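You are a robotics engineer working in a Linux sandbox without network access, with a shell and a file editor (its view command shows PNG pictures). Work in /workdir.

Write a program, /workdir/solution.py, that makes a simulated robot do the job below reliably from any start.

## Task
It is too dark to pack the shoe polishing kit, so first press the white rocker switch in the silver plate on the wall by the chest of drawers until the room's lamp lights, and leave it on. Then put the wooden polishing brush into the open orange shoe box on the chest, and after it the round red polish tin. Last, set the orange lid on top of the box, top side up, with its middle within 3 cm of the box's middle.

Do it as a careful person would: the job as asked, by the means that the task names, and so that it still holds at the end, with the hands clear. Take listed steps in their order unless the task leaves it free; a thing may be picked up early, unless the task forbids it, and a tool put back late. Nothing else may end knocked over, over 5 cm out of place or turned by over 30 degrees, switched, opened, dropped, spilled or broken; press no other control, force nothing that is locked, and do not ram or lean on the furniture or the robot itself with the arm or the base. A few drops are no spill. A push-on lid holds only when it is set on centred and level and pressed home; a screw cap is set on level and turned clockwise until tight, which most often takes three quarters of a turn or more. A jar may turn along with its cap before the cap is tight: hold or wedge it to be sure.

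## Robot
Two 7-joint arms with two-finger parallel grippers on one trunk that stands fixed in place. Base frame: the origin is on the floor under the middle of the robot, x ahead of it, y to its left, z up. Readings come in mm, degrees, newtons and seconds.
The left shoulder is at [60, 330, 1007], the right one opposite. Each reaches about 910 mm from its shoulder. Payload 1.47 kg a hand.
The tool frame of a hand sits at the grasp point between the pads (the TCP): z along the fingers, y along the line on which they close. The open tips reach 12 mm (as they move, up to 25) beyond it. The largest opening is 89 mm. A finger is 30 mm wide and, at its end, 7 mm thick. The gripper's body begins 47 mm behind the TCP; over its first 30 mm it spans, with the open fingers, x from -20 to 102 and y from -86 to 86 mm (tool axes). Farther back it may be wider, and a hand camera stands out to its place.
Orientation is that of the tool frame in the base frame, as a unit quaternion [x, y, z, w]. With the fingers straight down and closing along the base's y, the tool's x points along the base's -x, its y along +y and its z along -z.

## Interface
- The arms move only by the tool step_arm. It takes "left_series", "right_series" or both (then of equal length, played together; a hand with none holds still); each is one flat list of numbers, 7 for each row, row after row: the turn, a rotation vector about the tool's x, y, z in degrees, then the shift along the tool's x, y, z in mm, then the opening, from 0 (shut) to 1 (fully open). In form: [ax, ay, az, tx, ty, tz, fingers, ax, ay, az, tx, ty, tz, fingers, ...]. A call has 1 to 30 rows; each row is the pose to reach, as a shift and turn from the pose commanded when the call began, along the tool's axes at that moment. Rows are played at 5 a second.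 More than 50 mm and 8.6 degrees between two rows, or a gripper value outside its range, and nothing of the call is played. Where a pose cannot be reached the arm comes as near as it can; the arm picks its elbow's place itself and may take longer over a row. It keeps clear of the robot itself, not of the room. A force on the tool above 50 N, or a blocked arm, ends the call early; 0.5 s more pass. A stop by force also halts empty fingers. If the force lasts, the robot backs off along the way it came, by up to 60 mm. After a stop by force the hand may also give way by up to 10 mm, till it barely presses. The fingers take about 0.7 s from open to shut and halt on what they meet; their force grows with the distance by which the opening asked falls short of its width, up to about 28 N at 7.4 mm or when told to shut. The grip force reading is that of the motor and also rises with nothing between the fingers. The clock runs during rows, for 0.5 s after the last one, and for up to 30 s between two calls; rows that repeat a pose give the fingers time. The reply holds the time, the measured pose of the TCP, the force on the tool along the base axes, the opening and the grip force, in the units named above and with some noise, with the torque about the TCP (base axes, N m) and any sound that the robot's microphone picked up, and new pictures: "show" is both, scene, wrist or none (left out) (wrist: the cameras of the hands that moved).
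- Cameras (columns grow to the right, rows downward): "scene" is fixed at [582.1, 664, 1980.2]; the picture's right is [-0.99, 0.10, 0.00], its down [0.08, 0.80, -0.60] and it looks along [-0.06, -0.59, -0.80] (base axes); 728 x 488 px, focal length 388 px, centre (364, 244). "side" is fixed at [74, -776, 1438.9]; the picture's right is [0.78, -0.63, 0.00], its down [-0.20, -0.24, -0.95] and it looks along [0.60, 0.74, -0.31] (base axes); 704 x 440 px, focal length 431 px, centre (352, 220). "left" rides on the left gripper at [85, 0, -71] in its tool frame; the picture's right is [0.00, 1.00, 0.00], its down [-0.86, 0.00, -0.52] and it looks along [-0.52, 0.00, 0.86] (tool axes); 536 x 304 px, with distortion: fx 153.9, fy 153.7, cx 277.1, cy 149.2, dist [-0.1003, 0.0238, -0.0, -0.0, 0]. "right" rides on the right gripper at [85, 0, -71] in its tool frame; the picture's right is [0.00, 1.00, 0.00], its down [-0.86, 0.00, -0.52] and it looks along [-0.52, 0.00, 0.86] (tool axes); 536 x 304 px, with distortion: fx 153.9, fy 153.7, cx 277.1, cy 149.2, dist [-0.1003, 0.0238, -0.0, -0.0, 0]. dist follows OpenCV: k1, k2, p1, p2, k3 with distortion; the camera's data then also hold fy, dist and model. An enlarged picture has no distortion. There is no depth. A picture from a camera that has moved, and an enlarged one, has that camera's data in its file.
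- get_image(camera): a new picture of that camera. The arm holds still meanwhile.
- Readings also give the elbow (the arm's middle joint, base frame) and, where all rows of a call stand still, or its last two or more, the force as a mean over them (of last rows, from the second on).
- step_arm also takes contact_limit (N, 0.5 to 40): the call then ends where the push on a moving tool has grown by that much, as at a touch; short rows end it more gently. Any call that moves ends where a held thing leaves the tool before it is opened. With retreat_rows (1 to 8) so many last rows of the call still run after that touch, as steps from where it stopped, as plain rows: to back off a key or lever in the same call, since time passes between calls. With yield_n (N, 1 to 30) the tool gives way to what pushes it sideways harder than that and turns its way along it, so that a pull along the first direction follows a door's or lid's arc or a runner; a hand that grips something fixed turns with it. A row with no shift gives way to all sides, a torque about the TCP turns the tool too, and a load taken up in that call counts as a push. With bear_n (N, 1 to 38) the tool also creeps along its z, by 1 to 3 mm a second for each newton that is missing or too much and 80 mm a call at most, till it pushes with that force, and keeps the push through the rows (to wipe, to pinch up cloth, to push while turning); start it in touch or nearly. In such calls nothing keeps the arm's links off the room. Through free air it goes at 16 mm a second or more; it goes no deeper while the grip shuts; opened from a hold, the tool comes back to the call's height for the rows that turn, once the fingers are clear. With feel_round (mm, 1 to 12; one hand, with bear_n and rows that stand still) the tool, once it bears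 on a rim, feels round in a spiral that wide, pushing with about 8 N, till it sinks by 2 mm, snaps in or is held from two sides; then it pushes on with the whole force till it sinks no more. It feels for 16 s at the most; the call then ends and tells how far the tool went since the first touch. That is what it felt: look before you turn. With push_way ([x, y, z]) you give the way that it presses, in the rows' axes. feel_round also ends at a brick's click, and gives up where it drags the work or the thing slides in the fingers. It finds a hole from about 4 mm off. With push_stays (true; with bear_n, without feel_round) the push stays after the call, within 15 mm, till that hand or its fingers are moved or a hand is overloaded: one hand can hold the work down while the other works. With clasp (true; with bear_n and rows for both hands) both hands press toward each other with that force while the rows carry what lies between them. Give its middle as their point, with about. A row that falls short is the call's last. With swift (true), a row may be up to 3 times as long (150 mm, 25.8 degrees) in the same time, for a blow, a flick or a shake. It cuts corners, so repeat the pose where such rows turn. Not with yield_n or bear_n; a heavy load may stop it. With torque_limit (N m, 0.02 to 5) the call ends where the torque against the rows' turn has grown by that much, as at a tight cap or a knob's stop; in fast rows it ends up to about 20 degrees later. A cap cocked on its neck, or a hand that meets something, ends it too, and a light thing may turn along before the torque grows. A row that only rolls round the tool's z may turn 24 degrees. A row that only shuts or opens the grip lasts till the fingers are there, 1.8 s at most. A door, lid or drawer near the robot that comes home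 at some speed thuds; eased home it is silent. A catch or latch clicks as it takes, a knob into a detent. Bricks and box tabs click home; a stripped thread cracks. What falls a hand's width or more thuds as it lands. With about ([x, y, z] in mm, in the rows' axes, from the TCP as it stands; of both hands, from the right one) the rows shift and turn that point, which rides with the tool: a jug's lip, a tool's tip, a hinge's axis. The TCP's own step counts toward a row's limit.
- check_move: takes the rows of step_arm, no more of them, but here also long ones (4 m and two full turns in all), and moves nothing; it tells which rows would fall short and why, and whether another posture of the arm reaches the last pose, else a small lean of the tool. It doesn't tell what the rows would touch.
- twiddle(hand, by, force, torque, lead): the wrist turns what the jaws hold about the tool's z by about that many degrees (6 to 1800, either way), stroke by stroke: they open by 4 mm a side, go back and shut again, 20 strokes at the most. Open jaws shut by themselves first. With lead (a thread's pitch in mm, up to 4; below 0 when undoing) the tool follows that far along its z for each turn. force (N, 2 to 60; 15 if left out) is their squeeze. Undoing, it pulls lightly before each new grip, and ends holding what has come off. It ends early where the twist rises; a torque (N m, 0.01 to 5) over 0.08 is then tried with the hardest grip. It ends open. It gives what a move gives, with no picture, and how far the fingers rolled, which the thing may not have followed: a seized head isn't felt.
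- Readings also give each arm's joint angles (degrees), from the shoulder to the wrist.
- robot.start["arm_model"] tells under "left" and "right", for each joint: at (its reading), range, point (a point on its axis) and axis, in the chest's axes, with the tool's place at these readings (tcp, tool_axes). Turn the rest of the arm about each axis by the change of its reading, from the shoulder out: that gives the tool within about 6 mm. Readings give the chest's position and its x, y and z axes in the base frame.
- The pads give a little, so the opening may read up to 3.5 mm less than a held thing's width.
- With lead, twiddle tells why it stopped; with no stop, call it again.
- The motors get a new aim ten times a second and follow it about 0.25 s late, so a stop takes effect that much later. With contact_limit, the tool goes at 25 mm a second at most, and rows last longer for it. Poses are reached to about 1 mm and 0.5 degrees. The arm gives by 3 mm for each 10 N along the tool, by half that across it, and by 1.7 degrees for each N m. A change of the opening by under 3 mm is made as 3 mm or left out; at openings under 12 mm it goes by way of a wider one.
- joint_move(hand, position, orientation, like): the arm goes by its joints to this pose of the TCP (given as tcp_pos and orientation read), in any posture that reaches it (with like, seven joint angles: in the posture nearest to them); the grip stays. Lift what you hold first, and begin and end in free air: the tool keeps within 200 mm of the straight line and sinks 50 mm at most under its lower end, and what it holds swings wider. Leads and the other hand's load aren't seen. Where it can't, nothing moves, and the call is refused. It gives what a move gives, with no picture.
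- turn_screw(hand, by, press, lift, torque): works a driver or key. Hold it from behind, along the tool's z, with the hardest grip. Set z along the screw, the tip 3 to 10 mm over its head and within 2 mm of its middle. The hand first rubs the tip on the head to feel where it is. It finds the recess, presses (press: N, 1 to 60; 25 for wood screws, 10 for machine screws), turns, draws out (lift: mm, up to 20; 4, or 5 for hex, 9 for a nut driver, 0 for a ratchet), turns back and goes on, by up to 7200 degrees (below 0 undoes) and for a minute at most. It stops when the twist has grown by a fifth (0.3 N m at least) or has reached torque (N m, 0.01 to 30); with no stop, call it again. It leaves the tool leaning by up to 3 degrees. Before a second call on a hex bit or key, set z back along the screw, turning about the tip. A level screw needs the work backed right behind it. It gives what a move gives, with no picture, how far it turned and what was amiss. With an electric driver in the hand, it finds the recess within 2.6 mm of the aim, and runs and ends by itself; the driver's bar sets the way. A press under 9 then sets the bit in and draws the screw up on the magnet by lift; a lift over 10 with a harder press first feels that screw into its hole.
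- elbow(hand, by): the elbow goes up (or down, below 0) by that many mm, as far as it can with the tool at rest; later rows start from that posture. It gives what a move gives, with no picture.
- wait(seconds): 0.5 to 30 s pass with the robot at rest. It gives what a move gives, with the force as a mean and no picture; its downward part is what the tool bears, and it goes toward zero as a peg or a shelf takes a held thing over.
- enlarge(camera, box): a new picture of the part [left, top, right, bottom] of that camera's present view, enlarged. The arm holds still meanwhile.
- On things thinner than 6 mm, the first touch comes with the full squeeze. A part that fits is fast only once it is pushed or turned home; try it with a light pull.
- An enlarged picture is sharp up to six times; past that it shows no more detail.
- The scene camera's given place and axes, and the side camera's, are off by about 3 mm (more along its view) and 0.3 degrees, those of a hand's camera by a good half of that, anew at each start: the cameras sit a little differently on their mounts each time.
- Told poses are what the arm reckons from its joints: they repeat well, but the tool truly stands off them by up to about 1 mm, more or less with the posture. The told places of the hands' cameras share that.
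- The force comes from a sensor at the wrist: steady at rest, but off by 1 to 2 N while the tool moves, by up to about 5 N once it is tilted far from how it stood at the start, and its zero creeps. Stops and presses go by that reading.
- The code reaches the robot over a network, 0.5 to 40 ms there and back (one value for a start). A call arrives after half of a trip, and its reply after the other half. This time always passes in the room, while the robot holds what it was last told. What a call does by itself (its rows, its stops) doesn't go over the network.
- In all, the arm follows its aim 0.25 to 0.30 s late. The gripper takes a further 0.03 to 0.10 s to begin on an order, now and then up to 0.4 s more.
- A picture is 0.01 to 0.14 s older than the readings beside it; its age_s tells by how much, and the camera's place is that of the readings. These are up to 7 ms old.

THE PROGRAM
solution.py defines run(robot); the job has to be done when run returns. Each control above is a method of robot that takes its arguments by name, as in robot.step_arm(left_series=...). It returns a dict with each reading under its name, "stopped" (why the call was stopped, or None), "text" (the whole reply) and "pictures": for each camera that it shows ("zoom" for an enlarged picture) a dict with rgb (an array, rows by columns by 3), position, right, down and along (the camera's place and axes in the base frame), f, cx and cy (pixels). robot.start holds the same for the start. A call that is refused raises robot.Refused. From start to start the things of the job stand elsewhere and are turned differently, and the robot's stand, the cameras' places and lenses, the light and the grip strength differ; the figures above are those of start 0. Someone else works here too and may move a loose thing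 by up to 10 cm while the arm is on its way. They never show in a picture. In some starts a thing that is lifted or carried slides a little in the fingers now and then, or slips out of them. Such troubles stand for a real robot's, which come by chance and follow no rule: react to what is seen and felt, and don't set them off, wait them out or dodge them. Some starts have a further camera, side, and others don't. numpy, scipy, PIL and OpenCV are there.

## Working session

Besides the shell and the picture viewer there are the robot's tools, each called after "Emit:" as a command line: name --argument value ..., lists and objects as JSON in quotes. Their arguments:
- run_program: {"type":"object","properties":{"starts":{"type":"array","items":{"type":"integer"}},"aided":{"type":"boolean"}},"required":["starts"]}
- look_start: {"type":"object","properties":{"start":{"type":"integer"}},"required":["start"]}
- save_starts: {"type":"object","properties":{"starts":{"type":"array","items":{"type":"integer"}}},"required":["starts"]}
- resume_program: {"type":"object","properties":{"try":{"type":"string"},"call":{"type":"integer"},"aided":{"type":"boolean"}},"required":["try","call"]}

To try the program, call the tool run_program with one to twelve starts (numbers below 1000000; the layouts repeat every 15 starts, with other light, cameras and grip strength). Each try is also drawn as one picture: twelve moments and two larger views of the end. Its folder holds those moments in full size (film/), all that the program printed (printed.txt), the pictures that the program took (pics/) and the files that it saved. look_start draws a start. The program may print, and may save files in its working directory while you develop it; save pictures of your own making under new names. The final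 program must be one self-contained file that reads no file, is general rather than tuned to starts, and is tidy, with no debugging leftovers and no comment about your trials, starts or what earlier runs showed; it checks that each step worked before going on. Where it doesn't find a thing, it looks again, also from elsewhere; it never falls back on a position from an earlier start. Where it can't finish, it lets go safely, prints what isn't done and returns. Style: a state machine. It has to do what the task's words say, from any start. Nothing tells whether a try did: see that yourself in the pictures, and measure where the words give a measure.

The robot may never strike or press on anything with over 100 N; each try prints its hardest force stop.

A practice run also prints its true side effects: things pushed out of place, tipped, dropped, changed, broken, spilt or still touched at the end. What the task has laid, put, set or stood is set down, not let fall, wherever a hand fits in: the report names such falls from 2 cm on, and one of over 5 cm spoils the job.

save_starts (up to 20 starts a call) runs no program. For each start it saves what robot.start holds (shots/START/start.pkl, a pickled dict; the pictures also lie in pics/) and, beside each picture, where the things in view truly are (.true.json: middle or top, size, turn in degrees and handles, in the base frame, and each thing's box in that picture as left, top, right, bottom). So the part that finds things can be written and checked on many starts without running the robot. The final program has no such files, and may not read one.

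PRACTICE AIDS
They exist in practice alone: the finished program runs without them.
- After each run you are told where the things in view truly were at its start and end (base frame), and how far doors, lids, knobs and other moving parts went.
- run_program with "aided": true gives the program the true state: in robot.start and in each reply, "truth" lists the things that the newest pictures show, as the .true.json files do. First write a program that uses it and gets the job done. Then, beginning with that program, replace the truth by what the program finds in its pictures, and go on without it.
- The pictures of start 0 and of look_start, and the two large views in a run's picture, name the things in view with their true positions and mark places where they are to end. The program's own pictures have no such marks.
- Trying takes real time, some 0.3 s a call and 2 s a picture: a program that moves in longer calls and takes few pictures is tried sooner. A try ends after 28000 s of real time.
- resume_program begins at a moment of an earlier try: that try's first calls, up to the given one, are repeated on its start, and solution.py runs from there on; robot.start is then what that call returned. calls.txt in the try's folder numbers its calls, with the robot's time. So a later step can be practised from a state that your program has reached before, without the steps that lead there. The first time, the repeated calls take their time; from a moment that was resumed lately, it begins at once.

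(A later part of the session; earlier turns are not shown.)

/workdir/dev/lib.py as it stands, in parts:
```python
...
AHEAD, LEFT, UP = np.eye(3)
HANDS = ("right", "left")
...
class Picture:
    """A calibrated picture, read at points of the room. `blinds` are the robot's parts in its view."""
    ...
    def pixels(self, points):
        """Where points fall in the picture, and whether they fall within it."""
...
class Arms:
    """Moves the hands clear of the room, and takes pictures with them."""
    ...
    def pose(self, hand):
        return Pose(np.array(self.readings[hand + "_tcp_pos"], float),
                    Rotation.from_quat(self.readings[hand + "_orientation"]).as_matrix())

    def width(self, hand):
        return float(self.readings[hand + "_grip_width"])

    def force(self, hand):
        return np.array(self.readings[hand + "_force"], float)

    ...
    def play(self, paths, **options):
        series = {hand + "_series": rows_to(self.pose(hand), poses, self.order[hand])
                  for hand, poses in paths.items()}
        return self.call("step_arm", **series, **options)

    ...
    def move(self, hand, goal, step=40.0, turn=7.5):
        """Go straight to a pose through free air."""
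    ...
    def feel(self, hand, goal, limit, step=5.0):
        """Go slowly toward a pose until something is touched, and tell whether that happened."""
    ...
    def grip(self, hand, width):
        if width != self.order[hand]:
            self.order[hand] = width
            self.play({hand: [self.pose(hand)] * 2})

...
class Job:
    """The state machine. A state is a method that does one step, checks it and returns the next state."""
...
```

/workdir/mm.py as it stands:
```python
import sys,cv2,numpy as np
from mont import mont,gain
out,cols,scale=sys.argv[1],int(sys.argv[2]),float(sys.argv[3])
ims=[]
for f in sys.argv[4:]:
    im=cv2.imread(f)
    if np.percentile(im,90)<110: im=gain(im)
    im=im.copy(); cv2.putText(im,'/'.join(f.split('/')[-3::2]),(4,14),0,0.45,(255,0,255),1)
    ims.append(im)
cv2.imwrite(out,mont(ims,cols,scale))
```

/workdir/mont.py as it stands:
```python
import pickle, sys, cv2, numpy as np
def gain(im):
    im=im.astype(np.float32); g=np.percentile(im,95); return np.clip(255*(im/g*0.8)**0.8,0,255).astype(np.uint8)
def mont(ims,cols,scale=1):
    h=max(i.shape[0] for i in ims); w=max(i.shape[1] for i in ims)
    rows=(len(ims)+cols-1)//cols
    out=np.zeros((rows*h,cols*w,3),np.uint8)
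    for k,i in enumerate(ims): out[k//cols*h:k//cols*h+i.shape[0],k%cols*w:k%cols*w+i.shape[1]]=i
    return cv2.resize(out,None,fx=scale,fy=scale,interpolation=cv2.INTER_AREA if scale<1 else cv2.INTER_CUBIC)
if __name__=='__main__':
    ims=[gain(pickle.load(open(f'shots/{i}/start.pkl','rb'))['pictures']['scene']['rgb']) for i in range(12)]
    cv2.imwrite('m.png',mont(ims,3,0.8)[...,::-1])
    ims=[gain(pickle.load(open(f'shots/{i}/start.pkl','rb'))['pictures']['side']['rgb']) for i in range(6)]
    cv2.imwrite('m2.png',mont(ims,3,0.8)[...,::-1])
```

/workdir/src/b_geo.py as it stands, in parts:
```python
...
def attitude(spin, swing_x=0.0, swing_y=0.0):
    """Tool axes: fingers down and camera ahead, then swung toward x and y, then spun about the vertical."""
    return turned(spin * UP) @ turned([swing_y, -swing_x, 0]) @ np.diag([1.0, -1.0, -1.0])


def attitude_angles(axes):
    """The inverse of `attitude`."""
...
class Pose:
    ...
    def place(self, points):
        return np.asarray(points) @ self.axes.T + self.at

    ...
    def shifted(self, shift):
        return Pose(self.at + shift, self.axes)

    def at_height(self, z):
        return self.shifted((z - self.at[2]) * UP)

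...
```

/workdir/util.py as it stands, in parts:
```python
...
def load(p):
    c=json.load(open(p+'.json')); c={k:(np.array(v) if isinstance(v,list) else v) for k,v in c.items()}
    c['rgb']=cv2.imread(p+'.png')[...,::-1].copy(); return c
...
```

View /workdir/runs/016_start2/film.png

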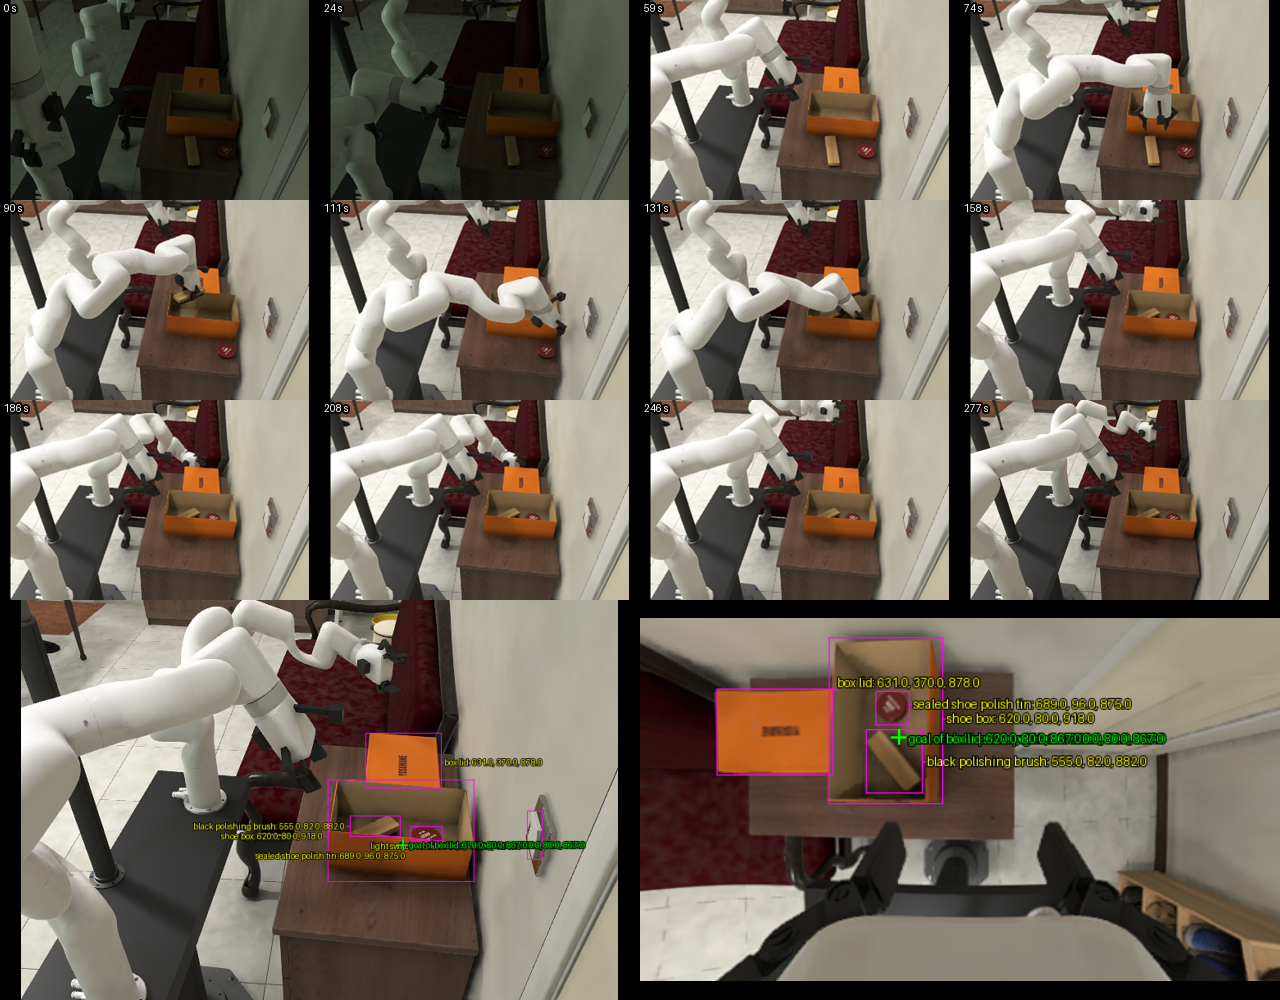

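```bash
cd /workdir/runs && ls 016_start2 016_start2/film && sed -n 108,140p 016_start2/calls.txt | cut -c1-260; echo; grep -n "" 016_start1/calls.txt | sed -n 105,135p | cut -c1-260
```

```text
016_start2:
calls.txt
film
film.png
pics
printed.txt
solution.py

016_start2/film:
00_0s.png
01_24s.png
02_59s.png
03_74s.png
04_90s.png
05_111s.png
06_131s.png
07_158s.png
08_186s.png
09_208s.png
10_246s.png
11_277s.png
108 144.2 s step_arm
109 146.7 s step_arm
110 147.4 s step_arm
111 148.3 s step_arm
112 148.4 s check_move
113 150.3 s step_arm
114 150.3 s get_image
115 150.5 s enlarge
116 150.6 s check_move
117 151.4 s step_arm
118 151.4 s get_image
119 151.6 s enlarge
120 152.9 s check_move
121 154.0 s step_arm
122 154.1 s check_move
123 158.2 s step_arm
124 160.3 s step_arm
125 163.5 s step_arm
126 164.2 s step_arm
127 165.2 s step_arm
128 166.7 s step_arm
129 168.0 s step_arm
130 168.1 s check_move
131 168.8 s step_arm
132 168.8 s get_image
133 169.0 s enlarge
134 169.2 s check_move
135 173.3 s step_arm
136 173.3 s get_image
137 173.6 s enlarge
138 174.9 s check_move
139 176.0 s step_arm
140 176.1 s check_move

105:105 125.7 s get_image
106:106 125.8 s enlarge
107:107 126.2 s check_move
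108:108 126.2 s check_move
109:109 126.9 s step_arm
110:110 127.0 s get_image
111:111 127.1 s enlarge
112:112 133.8 s step_arm
113:113 134.9 s step_arm
114:114 136.8 s step_arm
115:115 136.8 s check_move
116:116 139.0 s step_arm
117:117 139.9 s step_arm
118:118 139.9 s get_image
119:119 140.1 s enlarge
120:120 140.3 s check_move
121:121 141.0 s step_arm
122:122 141.0 s get_image
123:123 141.2 s enlarge
124:124 142.8 s check_move
125:125 144.2 s step_arm
126:126 144.3 s check_move
127:127 147.5 s step_arm
128:128 149.6 s step_arm
129:129 150.4 s step_arm
130:130 151.9 s step_arm
131:131 152.7 s step_arm
132:132 152.7 s check_move
133:133 154.3 s step_arm
134:134 154.3 s get_image
135:135 154.6 s enlarge
```

```bash
cd /workdir && cat > src/z_dev.py <<'EOF'


# ================================================================ development only
import builtins as _b, time as _time
_log = open("log.txt", "w")
_n = [0]
_show = _b.print


def _say(*a, **k):
    _show(*a, file=_log, flush=True, **k)


def print(*a, **k):
    _say(*a, **k)
    if a and not str(a[0]).startswith(("  ", "[")):
        _show(*a, **k)


def _r(v, d=1):
    return np.round(np.asarray(v, float), d).tolist()


_call = Arms.call


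def _logged_call(self, name, **arguments):
    reply = _call(self, name, **arguments)
    _n[0] += 1
    if name in ("step_arm", "joint_move", "elbow", "wait"):
        hands = [h for h in HANDS if h + "_series" in arguments] or [arguments.get("hand", "right")]
        opts = {k: v for k, v in arguments.items() if k in ("contact_limit", "bear_n")}
        _say(f"#{_n[0]} t={reply['time_s']:.0f} {name}", opts or "", *[
            f"| {h[0]} n={len(arguments.get(h + '_series', [])) // 7} {_r(self.pose(h).at)} {_r(attitude_angles(self.pose(h).axes), 0)} w={self.width(h)} F={_r(self.force(h))} q={_r(self.readings[h + '_joint angles'], 0)}"
            for h in hands], (reply["stopped"] or "")[:75], reply.get("heard", "") or "")
    elif name == "check_move":
        if "fall short" in reply["text"]:
            _say(f"#{_n[0]} check", reply["text"][:260].replace("\n", " "))
    else:
        _say(f"#{_n[0]} {name}", arguments)
    return reply


Arms.call = _logged_call


def _describe(v):
    if isinstance(v, Block):
        return f"<{_r(v.at)} yaw {v.pose.yaw:.1f}>"
    if isinstance(v, Kind):
        return v.name
    if isinstance(v, Plan):
        return f"<plan {v.hand} {_r(v.pose.at)} {_r(attitude_angles(v.pose.axes), 0)} w={v.width} m={v.merit:.1f}>"
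    if isinstance(v, (tuple, list)):
        return "(" + ", ".join(_describe(x) for x in v[:4]) + ")"
    if isinstance(v, (float, np.floating)):
        return f"{v:.3f}"
    if isinstance(v, np.ndarray):
        return str(_r(v))
    if isinstance(v, (str, bool, int, np.bool_)) or v is None:
        return str(v)
    return getattr(v, "__name__", type(v).__name__)


def _trace(owner, name):
    plain = owner[name] if isinstance(owner, dict) else getattr(owner, name)

    def traced(*a, **k):
        t = _time.process_time()
        result = plain(*a, **k)
        _say("  >", name, *[_describe(x) for x in a if isinstance(x, (str, Kind))], "->", _describe(result), f"[{_time.process_time() - t:.1f}s]")
        return result
    traced.__name__ = name
    if isinstance(owner, dict):
        owner[name] = traced
    else:
        setattr(owner, name, traced)


for _name in ("search", "refine", "find_rocker"):
    _trace(globals(), _name)
for _name, _f in list(vars(Job).items()):
    if callable(_f) and not _name.startswith("_") and _name not in ("run", "overlook", "clasped", "sight"):
        _trace(Job, _name)
EOF
cat > build.sh <<'EOF'
#!/bin/sh
# ./build.sh            final file
# ./build.sh dev [x.py] with logging, and an optional extra piece
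cd /workdir/src; cat a_head.py b_geo.py c_things.py d_vision.py e_plan.py f_arms.py g_job.py > ../solution.py; cp ../solution.py ../dev/lib.py
if [ "$1" = dev ]; then cat z_dev.py >> ../solution.py; [ -n "$2" ] && cat ../dev/$2 >> ../solution.py; fi
python -m py_compile ../solution.py
EOF
cat > dev/x_lid.py <<'EOF'


def run(robot):
    job = Job(robot)
    job.room.wall = WALL
    job.goals = job.goals[3:]
    job.TRIES = 2
    job.run()
EOF
./build.sh dev x_lid.py; echo "WALL = 799" >> solution.py
```

```text
(no output)
```

Emit:
resume_program --try "016_start2" --call 113 --aided true

```text
start 2: the program ran to its end; ended at 191 s after 40 calls; force stops 0; side effects: none; picture: runs/017_start2/film.png
truly, at the start (base frame, mm): light switch rocker middle [786.0, -280.0, 1243.0], turned to -7.0 degrees (shut -7.0, open 7.0); black polishing brush middle [594.0, -119.0, 878.0], turned -82.0 degrees; shoe box middle [631.0, 80.0, 918.0], turned 180.0 degrees; sealed shoe polish tin middle [739.0, -97.0, 871.0], turned -129.0 degrees; box lid middle [631.0, 370.0, 878.0], turned 90.0 degrees
truly, at the end (base frame, mm): light switch rocker middle [786.0, -280.0, 1243.0], turned to 7.0 degrees (shut -7.0, open 7.0); black polishing brush middle [555.0, 82.0, 882.0], turned 40.0 degrees; shoe box middle [620.0, 80.0, 918.0], turned 180.0 degrees; sealed shoe polish tin middle [689.0, 96.0, 875.0], turned -139.0 degrees; box lid middle [631.0, 370.0, 878.0], turned 90.0 degrees
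truly, parts that move: light switch rocker turns from -7 (shut) to 7 (open) degrees: -7 at the start, -7 to 7 on the way, 7 at the end; top chest drawer slides from 0 (shut) to 313 (open) mm: 0 at the start, 0 to 0 on the way, 0 at the end; second chest drawer slides from 0 (shut) to 313 (open) mm: 0 at the start, 0 to 0 on the way, 0 at the end
Trying to close the box with its lid: the fingers touched something on their way round the lid.
Trying to close the box with its lid: the fingers touched something on their way round the lid.
Not done: close the box with its lid
```

```bash
cd /workdir/runs/017_start2 && ls . pics | head -40; cat log.txt | cut -c1-250 | sed -n 1,70p
```

```text
.:
calls.txt
film
film.png
log.txt
pics
printed.txt
solution.py

pics:
136_right.json
136_right.png
137_zoom.json
137_zoom.png
140_right.json
140_right.png
141_zoom.json
141_zoom.png
144_left.json
144_left.png
145_zoom.json
145_zoom.png
160_right.json
160_right.png
161_zoom.json
161_zoom.png
165_left.json
165_left.png
166_zoom.json
166_zoom.png
#2 t=151 step_arm  | r n=1 [443.1, -119.0, 1194.5] [-0.0, 31.0, 0.0] w=88.8 F=[0.1, 0.0, -0.8] q=[50.0, -26.0, -9.0, 114.0, -26.0, 69.0, 46.0]  
#3 get_image {'camera': 'right'}
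  > search chest -> (<[581.6, 149.0, 430.0] yaw 0.0>, 0.542) [0.1s]
   sight right chest [582. 149. 430.] 0 0.54 #4 enlarge {'camera': 'right', 'box': [71, 33, 315, 197]}
  > refine chest -> (<[580.2, 144.9, 430.0] yaw -0.0>, 0.679) [0.1s]
[580.2 144.9 430. ] -0.0 0.68
  > find chest -> <[580.2, 144.9, 430.0] yaw -0.0> [0.2s]
#6 t=152 step_arm  | r n=1 [443.1, -120.1, 1195.5] [-0.0, 31.0, 0.0] w=88.8 F=[-0.1, -0.2, -0.9] q=[50.0, -26.0, -9.0, 114.0, -26.0, 69.0, 46.0]  
#7 get_image {'camera': 'right'}
  > search box -> (<[624.6, 78.1, 918.0] yaw 0.0>, 0.882) [0.2s]
   sight right box [625.  78. 918.] 0 0.88 #8 enlarge {'camera': 'right', 'box': [133, 3, 254, 167]}
  > refine box -> (<[621.9, 76.7, 918.0] yaw -0.4>, 0.941) [0.1s]
[621.9  76.7 918. ] -0.4 0.94
  > find box -> <[621.9, 76.7, 918.0] yaw -0.4> [0.2s]
  > survey -> None [0.5s]
#10 t=153 step_arm  | l n=1 [443.3, 366.5, 1195.1] [-0.0, 31.0, 0.0] w=88.8 F=[0.4, 0.1, 0.3] q=[0.0, -39.0, -5.0, 125.0, -1.0, 63.0, -4.0]  
#11 get_image {'camera': 'left'}
  > search lid -> (<[623.7, 374.0, 878.0] yaw -90.0>, 0.870) [0.2s]
   sight left lid [624. 374. 878.] -90 0.87 #12 enlarge {'camera': 'left', 'box': [202, 46, 346, 145]}
  > refine lid -> (<[627.8, 371.6, 878.0] yaw -89.9>, 0.985) [0.1s]
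[627.8 371.6 878. ] -89.9 0.99
  > find lid -> <[627.8, 371.6, 878.0] yaw -89.9> [0.3s]
  > find_lid -> pinch_lid [0.8s]
  > choose take the lid -> <plan left [642.6, 529.2, 880.0] [40.0, -0.0, -90.0] w=66 m=22.0> [0.0s]
   pinch [-158.   15.    2.] 40
#14 t=156 step_arm  | l n=2 [443.4, 366.6, 1195.1] [-0.0, 31.0, 0.0] w=65.9 F=[0.1, -0.1, 0.3] q=[0.0, -39.0, -5.0, 125.0, -1.0, 63.0, -4.0]  
#16 t=160 step_arm  | l n=17 [596.3, 583.2, 1195.9] [40.0, 0.0, -90.0] w=65.9 F=[0.2, 0.0, -0.1] q=[-21.0, 28.0, -41.0, 86.0, 102.0, 113.0, -18.0]  
#17 t=162 step_arm  | l n=8 [597.4, 583.5, 880.2] [40.0, 0.0, -90.0] w=65.9 F=[0.4, 0.0, 0.5] q=[-26.0, 56.0, -34.0, 91.0, 103.0, 116.0, -50.0]  
#18 t=165 step_arm {'contact_limit': 4} | l n=15 [635.1, 538.9, 879.0] [41.0, -0.0, -90.0] w=65.9 F=[0.5, 0.0, -0.1] q=[-19.0, 54.0, -33.0, 94.0, 107.0, 110.0, -50.0] stopped in row 15 (left hand): the force on the tool changed by as much as  
Trying to close the box with its lid: the fingers touched something on their way round the lid.
#19 t=166 step_arm  | r n=1 [442.7, -120.4, 1195.6] [-0.0, 31.0, 0.0] w=88.8 F=[-0.1, 0.1, -0.8] q=[50.0, -26.0, -9.0, 114.0, -26.0, 69.0, 46.0]  
#20 t=167 step_arm  | l n=2 [595.2, 584.8, 879.4] [40.0, -0.0, -90.0] w=65.9 F=[0.6, -0.1, 0.0] q=[-26.0, 56.0, -34.0, 91.0, 103.0, 116.0, -50.0]  
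#21 t=168 step_arm  | l n=5 [596.0, 584.9, 1060.0] [41.0, -0.0, -90.0] w=65.9 F=[0.6, 0.2, -0.1] q=[-22.0, 36.0, -39.0, 94.0, 100.0, 114.0, -34.0]  
#22 t=170 step_arm  | l n=2 [595.9, 585.0, 1060.1] [41.0, -0.0, -90.0] w=88.8 F=[0.8, 0.1, 0.2] q=[-22.0, 36.0, -39.0, 94.0, 100.0, 114.0, -34.0]  
  > let_go -> None [0.0s]
#24 t=170 step_arm  | r n=1 [443.0, -93.3, 1196.4] [-0.0, 31.0, -0.0] w=88.8 F=[0.1, -0.6, -0.7] q=[50.0, -23.0, -7.0, 111.0, -25.0, 69.0, 48.0]  
#25 get_image {'camera': 'right'}
  > search box -> (<[624.6, 78.1, 918.0] yaw 0.0>, 0.902) [0.1s]
   sight right box [625.  78. 918.] 0 0.9 #26 enlarge {'camera': 'right', 'box': [144, 3, 263, 167]}
  > refine box -> (<[621.8, 77.0, 918.0] yaw -0.4>, 0.926) [0.1s]
[621.8  77.  918. ] -0.4 0.93
  > find box -> <[621.8, 77.0, 918.0] yaw -0.4> [0.3s]
  > survey -> None [0.3s]
#28 t=175 step_arm  | l n=17 [442.0, 367.1, 1194.2] [-0.0, 31.0, 0.0] w=88.8 F=[0.2, 0.0, 0.0] q=[3.0, -40.0, -6.0, 126.0, -3.0, 62.0, -3.0]  
#29 get_image {'camera': 'left'}
  > search lid -> (<[623.7, 374.0, 878.0] yaw -90.0>, 0.869) [0.2s]
   sight left lid [624. 374. 878.] -90 0.87 #30 enlarge {'camera': 'left', 'box': [202, 47, 346, 145]}
  > refine lid -> (<[627.7, 371.9, 878.0] yaw -89.9>, 0.985) [0.1s]
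[627.7 371.9 878. ] -89.9 0.99
  > find lid -> <[627.7, 371.9, 878.0] yaw -89.9> [0.4s]
  > find_lid -> pinch_lid [0.6s]
  > choose take the lid -> <plan left [642.5, 529.4, 880.0] [40.0, -0.0, -90.0] w=66 m=22.0> [0.0s]
   pinch [-158.   15.    2.] 40
#32 t=177 step_arm  | l n=2 [442.3, 366.9, 1194.4] [-0.0, 31.0, 0.0] w=65.9 F=[0.4, 0.1, 0.0] q=[3.0, -40.0, -7.0, 126.0, -3.0, 62.0, -3.0]  
#34 t=181 step_arm  | l n=17 [596.8, 583.8, 1194.1] [40.0, -0.0, -90.0] w=65.9 F=[0.6, 0.0, -0.4] q=[-17.0, 29.0, -46.0, 86.0, 103.0, 115.0, -18.0]  
#35 t=183 step_arm  | l n=7 [598.3, 582.3, 880.2] [40.0, 1.0, -90.0] w=65.9 F=[0.5, 0.0, 0.4] q=[-23.0, 58.0, -39.0, 91.0, 106.0, 118.0, -50.0]  
#36 t=187 step_arm {'contact_limit': 4} | l n=14 [635.0, 539.3, 879.9] [41.0, -0.0, -90.0] w=65.9 F=[0.4, 0.0, -0.1] q=[-18.0, 55.0, -36.0, 94.0, 109.0, 112.0, -50.0] stopped in row 14 (left hand): the force on the tool changed by as much as  
Trying to close the box with its lid: the fingers touched something on their way round the lid.
#37 t=187 step_arm  | r n=1 [442.9, -93.0, 1195.9] [-0.0, 31.0, 0.0] w=88.8 F=[0.0, -0.2, -0.8] q=[50.0, -23.0, -7.0, 112.0, -25.0, 69.0, 48.0]  
#38 t=188 step_arm  | l n=2 [595.7, 584.8, 879.7] [40.0, -0.0, -90.0] w=65.9 F=[0.5, 0.3, 0.0] q=[-24.0, 57.0, -37.0, 91.0, 105.0, 118.0, -50.0]  
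#39 t=190 step_arm  | l n=5 [595.7, 585.5, 1059.8] [41.0, -1.0, -90.0] w=65.9 F=[0.8, 0.3, -0.2] q=[-19.0, 38.0, -44.0, 94.0, 102.0, 117.0, -34.0]  
#40 t=191 step_arm  | l n=2 [595.6, 585.5, 1060.0] [40.0, -0.0, -90.0] w=88.8 F=[0.9, -0.1, 0.0] q=[-19.0, 38.0, -44.0, 94.0, 102.0, 117.0, -34.0]  
  > let_go -> None [0.0s]
Not done: close the box with its lid
```

```bash
cd /workdir && cat runs/017_start2/calls.txt | sed -n 125,135p; cat > dev/x_look.py <<'EOF'


def run(robot):
    job = Job(robot)
    arms = job.arms
    arms.order["left"] = 66
    p = Picture(robot.get_image(camera="scene")["pictures"]["scene"])
    px = p.pixels(np.array([[640., 600, 880]]))[0][0]
    robot.enlarge(camera="scene", box=[int(px[0] - 110), int(px[1] - 75), int(px[0] + 110), int(px[1] + 75)])
    robot.get_image(camera="left")
    robot.get_image(camera="right")
    start = arms.pose("left")
    for d in range(1, 16):
        arms.play({"left": [start.shifted(d * start.axes[:, 2])] * 4})
        if np.linalg.norm(arms.force("left")) > 12:
            break
        _say(arms.readings["left_ft_torque"])
    robot.get_image(camera="left")
EOF
./build.sh dev x_look.py
```

```text
125 153.2 s enlarge
126 154.6 s check_move
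127 155.7 s step_arm
128 155.8 s check_move
129 159.7 s step_arm
130 161.8 s step_arm
131 165.3 s step_arm
132 166.0 s step_arm
133 166.9 s step_arm
134 168.5 s step_arm
135 169.6 s step_arm
```

Emit:
resume_program --try "017_start2" --call 131 --aided true

```text
start 2: the program ran to its end; ended at 174 s after 11 calls; force stops 0; side effects: none; picture: runs/018_start2/film.png
truly, at the start (base frame, mm): light switch rocker middle [786.0, -280.0, 1243.0], turned to -7.0 degrees (shut -7.0, open 7.0); black polishing brush middle [594.0, -119.0, 878.0], turned -82.0 degrees; shoe box middle [631.0, 80.0, 918.0], turned 180.0 degrees; sealed shoe polish tin middle [739.0, -97.0, 871.0], turned -129.0 degrees; box lid middle [631.0, 370.0, 878.0], turned 90.0 degrees
truly, at the end (base frame, mm): light switch rocker middle [786.0, -280.0, 1243.0], turned to 7.0 degrees (shut -7.0, open 7.0); black polishing brush middle [555.0, 82.0, 882.0], turned 40.0 degrees; shoe box middle [620.0, 80.0, 918.0], turned 180.0 degrees; sealed shoe polish tin middle [689.0, 96.0, 875.0], turned -139.0 degrees; box lid middle [631.0, 370.0, 878.0], turned 90.0 degrees; top chest drawer middle [514.0, 150.0, 733.0], slid to 0.0 (shut 0.0, open 313.0)
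truly, parts that move: light switch rocker turns from -7 (shut) to 7 (open) degrees: -7 at the start, -7 to 7 on the way, 7 at the end; top chest drawer slides from 0 (shut) to 313 (open) mm: 0 at the start, 0 to 0 on the way, 0 at the end
```

```bash
cd /workdir/runs/018_start2 && cat log.txt | cut -c1-200; ls pics; cd /workdir; python mm.py /tmp/m.png 2 1 runs/018_start2/pics/*.png
```

```text
#1 t=167 step_arm  | l n=4 [634.7, 538.9, 879.9] [41.0, -1.0, -90.0] w=65.9 F=[-0.6, 1.4, 0.2] q=[-20.0, 54.0, -33.0, 94.0, 107.0, 111.0, -50.0]  
[0.05, 0.03, 0.1]
#2 t=168 step_arm  | l n=4 [635.8, 538.1, 878.4] [41.0, 1.0, -90.0] w=65.9 F=[-2.4, 1.1, 0.1] q=[-19.0, 54.0, -33.0, 94.0, 107.0, 110.0, -51.0]  
[0.05, 0.06, 0.3]
#3 t=170 step_arm  | l n=4 [635.8, 537.8, 878.9] [41.0, -0.0, -89.0] w=65.9 F=[-2.6, 2.2, -0.2] q=[-19.0, 54.0, -33.0, 95.0, 107.0, 110.0, -50.0]  
[0.02, 0.06, 0.38]
#4 t=171 step_arm  | l n=4 [636.9, 537.9, 879.5] [42.0, -1.0, -89.0] w=65.9 F=[-6.8, 2.5, 0.9] q=[-19.0, 54.0, -33.0, 95.0, 107.0, 109.0, -50.0]  
[0.17, 0.09, 0.83]
#5 t=172 step_arm  | l n=4 [636.8, 537.7, 878.6] [41.0, 1.0, -90.0] w=65.9 F=[-9.0, 4.7, 1.7] q=[-19.0, 54.0, -33.0, 95.0, 107.0, 110.0, -51.0]  
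[0.26, 0.09, 1.16]
#6 t=174 step_arm  | l n=4 [636.8, 537.6, 878.7] [42.0, -0.0, -89.0] w=65.9 F=[-11.0, 7.8, 1.7] q=[-19.0, 53.0, -33.0, 95.0, 107.0, 109.0, -50.0]  
155_scene.json
155_scene.png
156_zoom.json
156_zoom.png
157_left.json
157_left.png
158_right.json
158_right.png
165_left.json
165_left.png
```

View /tmp/m.png

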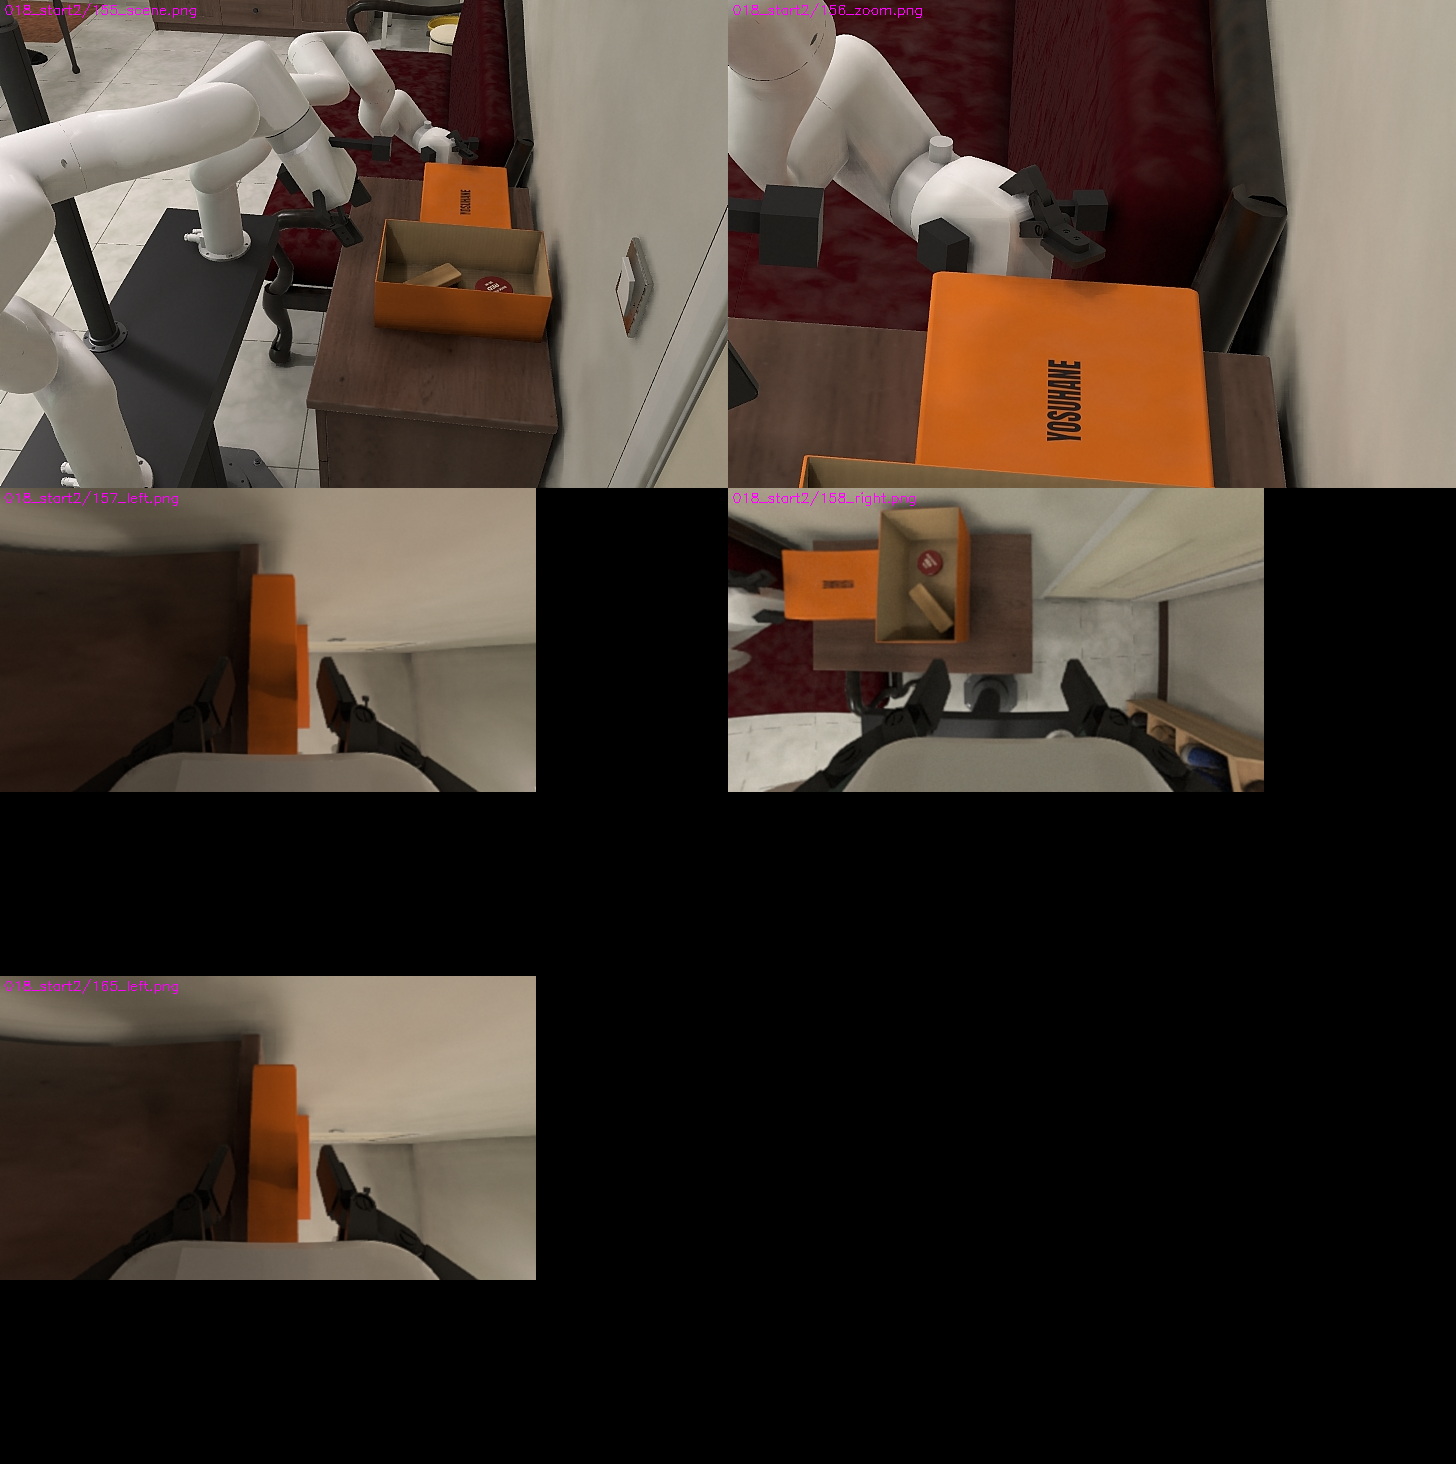

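```bash
cd /workdir && cat dev/tp.py; cat dev/dat.py | head -40; cd runs/016_start1; sed -n 136,150p calls.txt; ls film
```

```text
import sys,time,json,glob; sys.path.insert(0,'dev')
from lib import *
np.set_printoptions(suppress=True,precision=0,linewidth=200)
NAMES={BOX:'shoe box',LID:'box lid',BRUSH:'black polishing brush',TIN:'sealed shoe polish tin'}
def layout(i):
    th={}
    for f in glob.glob(f'/workdir/shots/{i}/pics/*.true.json'):
        for t in json.load(open(f))['things']: th[t['name']]=t
    sw=th['light switch rocker']['centre']; r=Room(sw[0]+13)
    r.things[CHEST]=CHEST.block(r.wall-15-206.5,sw[1]+425,860,0)
    for k,n in NAMES.items(): r.things[k]=k.block(*th[n]['centre'][:2],860+k.size[2],wrap(th[n]['yaw'],180))
    return r
if __name__=='__main__':
  for i in range(15):
    r=layout(i); print('==',i)
    for k in (BRUSH,TIN):
        t0=time.time(); P=packing_plans(r,k,'right'); t1=time.time()
        if not P: print(k.name,'NONE'); continue
        g=P[0]; hold=r.things[k].pose.inverse()@g.pose; b=berths(r,k,g.hand,hold)[0]
        f1=clearance(g.pose.place(gripper_points(round(g.width))),r.obstacles([k]))
        r.things[k]=replace(r.things[k],pose=b.pose@hold.inverse())
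        f2=clearance(b.pose.place(gripper_points(round(b.width))),r.obstacles([k],True))
        print(k.name,g.hand,g.pose.at,attitude_angles(g.pose.axes),'free %.0f w %d'%(f1,g.width),'->',r.things[BOX].pose.local(r.things[k].at)[:2],attitude_angles(b.pose.axes),'free %.0f merit %.1f %.1f'%(f2,g.merit,b.merit),'%.1fs'%(t1-t0))
    box=r.things[BOX]; gap=r.wall-box.outline(500)[0][:,0].max()
    if gap<24: r.things[BOX]=replace(box,pose=box.pose.shifted((gap-24)*AHEAD))
    t0=time.time(); P=lid_plans(r); t1=time.time()
    if not P: print('lid NONE',len(pinches(r))); continue
    g=P[0]; hold=r.things[LID].pose.inverse()@g.pose; b=rests(r,hold)[0]; L=replace(r.things[LID],pose=b.pose@hold.inverse())
    print('lid gap %.0f'%gap,hold.at,'dir %.0f'%g.pose.yaw,'-> skew %.0f'%wrap(L.pose.yaw-box.pose.yaw,180),L.at-r.things[BOX].at,'clasp %.1f'%clasp(r.things[BOX],L)[1],round(clasp(r.things[BOX],L)[0]['left'].yaw),'merit %.1f %.1f'%(g.merit,b.merit),'%.1fs'%(t1-t0))
import pickle,glob,re,numpy as np
S=[0,1,2,3,5,6,7,8,9,10,11,12]
D={s:pickle.load(open(f'/workdir/runs/011_start{s}/data.pkl','rb')) for s in S}
136 154.7 s check_move
137 156.6 s step_arm
138 157.4 s step_arm
139 160.4 s step_arm
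140 161.8 s step_arm
141 161.8 s get_image
142 162.0 s enlarge
143 163.8 s check_move
144 164.9 s step_arm
145 165.0 s check_move
146 168.6 s step_arm
147 170.7 s step_arm
148 173.3 s step_arm
149 174.6 s step_arm
150 176.4 s step_arm
00_0s.png
01_12s.png
02_53s.png
03_64s.png
04_77s.png
05_99s.png
06_110s.png
07_134s.png
08_150s.png
09_171s.png
10_204s.png
11_226s.png
```

```bash
cd /workdir && cat > dev/x_lid.py <<'EOF'


def run(robot):
    job = Job(robot)
    job.room.wall = WALL
    job.goals = job.goals[3:]
    job.TRIES = 1
    job.run()
EOF
./build.sh dev x_lid.py; echo "WALL = 699" >> solution.py; python dev/tp.py | grep -E "==|lid"
```

```text
== 0
lid gap 22 [-158.  -90.    2.] dir 60 -> skew 30 [-45.  -0.  76.] clasp -3.2 -60 merit 25.6 5.9 1.3s
== 1
lid gap 59 [-158.  -30.    2.] dir 10 -> skew 50 [ 0.  0. 76.] clasp -1.1 -27 merit 29.9 7.6 1.9s
== 2
lid gap 12 [-158.    0.    2.] dir 40 -> skew 25 [-45.  -0.  76.] clasp -4.3 115 merit 17.6 -3.6 0.9s
== 3
lid gap 7 [-158.   45.    2.] dir 40 -> skew 25 [-45.   0.  76.] clasp -4.2 114 merit 22.0 0.8 1.6s
== 4
lid gap 108 [-158.  -90.    2.] dir 60 -> skew 25 [ 0. -0. 76.] clasp -2.4 -65 merit 28.7 8.9 1.9s
== 5
lid gap 48 [-158.  -90.    2.] dir 60 -> skew 40 [ 0.  0. 76.] clasp -2.1 -53 merit 27.7 7.9 1.9s
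== 6
lid gap 30 [-158.  -90.    2.] dir 60 -> skew 30 [-45.  -0.  76.] clasp -2.7 -60 merit 26.2 6.4 1.1s
== 7
lid gap 120 [-158.  -90.    2.] dir 60 -> skew 25 [ 0. -0. 76.] clasp -2.0 -65 merit 29.2 9.4 1.9s
== 8
lid gap 122 [-158.  -90.    2.] dir 60 -> skew 25 [ 0. -0. 76.] clasp -2.5 -65 merit 28.6 8.8 2.4s
== 9
lid gap 34 [-158.  -90.    2.] dir 60 -> skew 30 [-45.  -0.  76.] clasp -4.5 -60 merit 24.4 4.5 1.3s
== 10
lid gap 8 [-158.  -90.    2.] dir 60 -> skew 30 [-45.  -0.  76.] clasp -3.7 120 merit 25.1 5.2 1.2s
== 11
lid gap 26 [-158.  -90.    2.] dir 60 -> skew 30 [-45.  -0.  76.] clasp -2.2 -60 merit 26.6 6.8 1.4s
== 12
lid gap 96 [-158.  -60.    2.] dir 60 -> skew 30 [ 0. -0. 76.] clasp -2.1 -60 merit 28.5 8.7 2.1s
== 13
lid gap -0 [-158.  -90.    2.] dir 60 -> skew 35 [-30.   0.  76.] clasp -2.5 -55 merit 26.5 6.6 1.3s
== 14
lid gap 57 [-158.  -90.    2.] dir 60 -> skew 40 [ 0.  0. 76.] clasp -3.2 -61 merit 26.5 6.7 1.8s
```

Emit:
resume_program --try "016_start1" --call 116 --aided true

```text
start 1: the program ran to its end; ended at 155 s after 21 calls; force stops 1, the hardest at 63 N; side effects: none; picture: runs/019_start1/film.png
truly, at the start (base frame, mm): light switch rocker middle [686.0, -330.0, 1243.0], turned to -7.0 degrees (shut -7.0, open 7.0); black polishing brush middle [437.0, -212.0, 878.0], turned 161.0 degrees; shoe box middle [467.0, 16.0, 918.0], turned -167.0 degrees; sealed shoe polish tin middle [646.0, -210.0, 871.0], turned -145.0 degrees; box lid middle [512.0, 320.0, 878.0], turned 90.0 degrees
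truly, at the end (base frame, mm): light switch rocker middle [686.0, -330.0, 1243.0], turned to 7.0 degrees (shut -7.0, open 7.0); black polishing brush middle [410.0, -5.0, 882.0], turned -137.0 degrees; shoe box middle [467.0, 16.0, 918.0], turned -167.0 degrees; sealed shoe polish tin middle [526.0, 52.0, 875.0], turned -102.0 degrees; box lid middle [512.0, 320.0, 878.0], turned 90.0 degrees
truly, parts that move: light switch rocker turns from -7 (shut) to 7 (open) degrees: -7 at the start, -7 to 7 on the way, 7 at the end; top chest drawer slides from 0 (shut) to 313 (open) mm: 0 at the start, 0 to 0 on the way, 0 at the end; second chest drawer slides from 0 (shut) to 313 (open) mm: 0 at the start, 0 to 0 on the way, 0 at the end
Trying to close the box with its lid: the left hand was stopped on its way: stopped in row 8 (left hand): the force on the tool passed its limit at 63 N (the readings are from after the stop); the commanded pose is now the measured one.
Not done: close the box with its lid
```

View /workdir/runs/016_start1/film/08_150s.png

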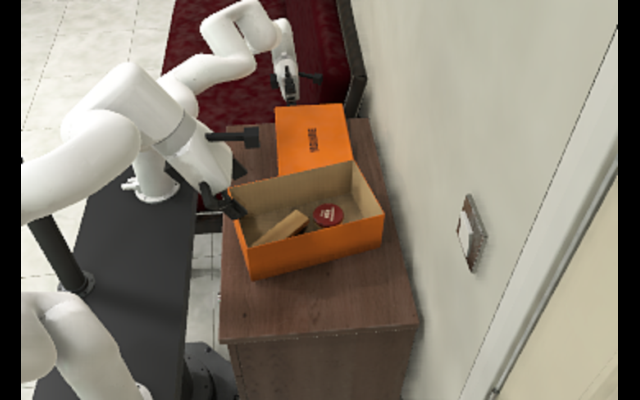

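```bash
cd /workdir/runs/019_start1 && cat log.txt | cut -c1-230 | tail -18; cd /workdir; python - <<'EOF'
import json,glob
for i in range(15):
    names=set()
    for f in glob.glob(f'shots/{i}/pics/*.true.json'):
        for t in json.load(open(f))['things']: names.add(t['name'])
    print(i,sorted(names))
EOF
```

```text
  > search lid -> (<[513.1, 320.5, 878.0] yaw -90.0>, 0.831) [0.2s]
   sight left lid [513. 320. 878.] -90 0.83 #12 enlarge {'camera': 'left', 'box': [198, 50, 343, 148]}
  > refine lid -> (<[513.7, 315.1, 878.0] yaw -89.7>, 0.993) [0.1s]
[513.7 315.1 878. ] -89.7 0.99
  > find lid -> <[513.7, 315.1, 878.0] yaw -89.7> [0.3s]
  > find_lid -> pinch_lid [0.8s]
  > choose take the lid -> <plan left [467.9, 472.4, 880.0] [0.0, 0.0, -90.0] w=66 m=28.7> [0.0s]
   pinch [-157.  -45.    2.] 0
#14 t=145 step_arm  | l n=2 [342.8, 306.7, 1195.2] [0.0, 31.0, -0.0] w=65.9 F=[-0.1, 0.1, 0.1] q=[-2.0, -58.0, 4.0, 133.0, 3.0, 74.0, 1.0]  
#16 t=148 step_arm  | l n=12 [468.0, 522.3, 1196.6] [-0.0, 0.0, -89.0] w=65.9 F=[-0.1, 0.1, -0.1] q=[-24.0, 41.0, -50.0, 70.0, 99.0, 158.0, -23.0]  
#17 t=151 step_arm  | l n=8 [469.6, 521.6, 913.0] [-9.0, 15.0, -84.0] w=65.9 F=[-0.7, 0.2, 0.2] q=[-17.0, 63.0, -54.0, 80.0, 77.0, 147.0, -79.0] stopped in row 8 (left hand): the force on the tool passed its limit at 63  
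Trying to close the box with its lid: the left hand was stopped on its way: stopped in row 8 (left hand): the force on the tool passed its limit at 63 N (the readings are from after the stop); the commanded pose is now the measure
#18 t=152 step_arm  | r n=1 [342.6, -120.3, 1195.5] [-0.0, 31.0, -0.0] w=88.7 F=[-0.4, -0.2, -0.1] q=[38.0, -40.0, 8.0, 123.0, -17.0, 74.0, 47.0]  
#19 t=152 step_arm  | l n=2 [468.1, 579.7, 916.9] [-7.0, 11.0, -86.0] w=65.9 F=[0.4, -0.6, 0.3] q=[-30.0, 71.0, -51.0, 60.0, 84.0, 152.0, -67.0]  
#20 t=154 step_arm  | l n=4 [468.0, 581.9, 1061.3] [-6.0, 11.0, -86.0] w=65.9 F=[0.1, -0.4, 0.2] q=[-32.0, 57.0, -50.0, 60.0, 90.0, 157.0, -50.0]  
#21 t=155 step_arm  | l n=2 [468.7, 581.7, 1060.1] [-6.0, 11.0, -86.0] w=88.7 F=[0.3, -0.2, 0.0] q=[-32.0, 57.0, -50.0, 60.0, 90.0, 157.0, -50.0]  
  > let_go -> None [0.0s]
Not done: close the box with its lid
0 ['black polishing brush', 'box lid', 'light switch rocker', 'sealed shoe polish tin', 'shoe box']
1 ['black polishing brush', 'box lid', 'light switch rocker', 'sealed shoe polish tin', 'shoe box']
2 ['black polishing brush', 'box lid', 'light switch rocker', 'sealed shoe polish tin', 'shoe box']
3 ['black polishing brush', 'box lid', 'light switch rocker', 'sealed shoe polish tin', 'shoe box']
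4 ['black polishing brush', 'box lid', 'light switch rocker', 'sealed shoe polish tin', 'shoe box']
5 ['black polishing brush', 'box lid', 'light switch rocker', 'sealed shoe polish tin', 'shoe box']
6 ['black polishing brush', 'box lid', 'light switch rocker', 'sealed shoe polish tin', 'shoe box']
7 ['black polishing brush', 'box lid', 'light switch rocker', 'sealed shoe polish tin', 'shoe box']
8 ['black polishing brush', 'box lid', 'light switch rocker', 'sealed shoe polish tin', 'shoe box']
9 ['black polishing brush', 'box lid', 'light switch rocker', 'sealed shoe polish tin', 'shoe box']
10 ['black polishing brush', 'box lid', 'light switch rocker', 'sealed shoe polish tin', 'shoe box']
11 ['black polishing brush', 'box lid', 'light switch rocker', 'sealed shoe polish tin', 'shoe box']
12 ['black polishing brush', 'box lid', 'light switch rocker', 'sealed shoe polish tin', 'shoe box']
13 ['black polishing brush', 'box lid', 'light switch rocker', 'sealed shoe polish tin', 'shoe box']
14 ['black polishing brush', 'box lid', 'light switch rocker', 'sealed shoe polish tin', 'shoe box']
```

```bash
cd /workdir && cat > dev/x_probe.py <<'EOF'


def run(robot):
    job = Job(robot)
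    arms = job.arms
    wall, end = 699, 440
    arms.grip("left", 0)
    for y in (110, 153, 300):
        for z in (980, 950, 920, 890, 860, 820):
            start = Pose(np.array([wall - 230., end + y, z]), attitude(0, 60))
            if z == 980:
                arms.move("left", start.at_height(1100))
            arms.move("left", start)
            hit = arms.feel("left", start.shifted(190 * AHEAD), 3, step=4)
            tip = arms.pose("left").place([0, 0, 24.4])
            _show("probe", y, z, hit, "tip from wall", round(wall - tip[0]), "z", round(tip[2]))
            arms.move("left", start)
        arms.move("left", start.at_height(1100))
EOF
./build.sh dev x_probe.py
```

```text
(no output)
```

Emit:
resume_program --try "016_start1" --call 116 --aided true

```text
start 1: the program ran to its end; ended at 327 s after 72 calls; force stops 0; side effects: none; picture: runs/020_start1/film.png
truly, at the start (base frame, mm): light switch rocker middle [686.0, -330.0, 1243.0], turned to -7.0 degrees (shut -7.0, open 7.0); black polishing brush middle [437.0, -212.0, 878.0], turned 161.0 degrees; shoe box middle [467.0, 16.0, 918.0], turned -167.0 degrees; sealed shoe polish tin middle [646.0, -210.0, 871.0], turned -145.0 degrees; box lid middle [512.0, 320.0, 878.0], turned 90.0 degrees
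truly, at the end (base frame, mm): light switch rocker middle [686.0, -330.0, 1243.0], turned to 7.0 degrees (shut -7.0, open 7.0); black polishing brush middle [410.0, -5.0, 882.0], turned -137.0 degrees; shoe box middle [467.0, 16.0, 918.0], turned -167.0 degrees; sealed shoe polish tin middle [526.0, 52.0, 875.0], turned -102.0 degrees; box lid middle [512.0, 320.0, 878.0], turned 90.0 degrees
truly, parts that move: light switch rocker turns from -7 (shut) to 7 (open) degrees: -7 at the start, -7 to 7 on the way, 7 at the end
probe 110 980 False tip from wall 19 z 968
probe 110 950 False tip from wall 19 z 938
probe 110 920 True tip from wall 37 z 908
probe 110 890 True tip from wall 80 z 877
probe 110 860 True tip from wall 84 z 848
probe 110 820 True tip from wall 91 z 807
probe 153 980 False tip from wall 19 z 967
probe 153 950 True tip from wall 32 z 939
probe 153 920 True tip from wall 133 z 909
probe 153 890 True tip from wall 138 z 878
probe 153 860 True tip from wall 143 z 848
probe 153 820 True tip from wall 150 z 808
probe 300 980 False tip from wall 19 z 968
probe 300 950 True tip from wall 25 z 946
probe 300 920 True tip from wall 133 z 909
probe 300 890 True tip from wall 138 z 878
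probe 300 860 True tip from wall 143 z 848
probe 300 820 True tip from wall 150 z 808
```

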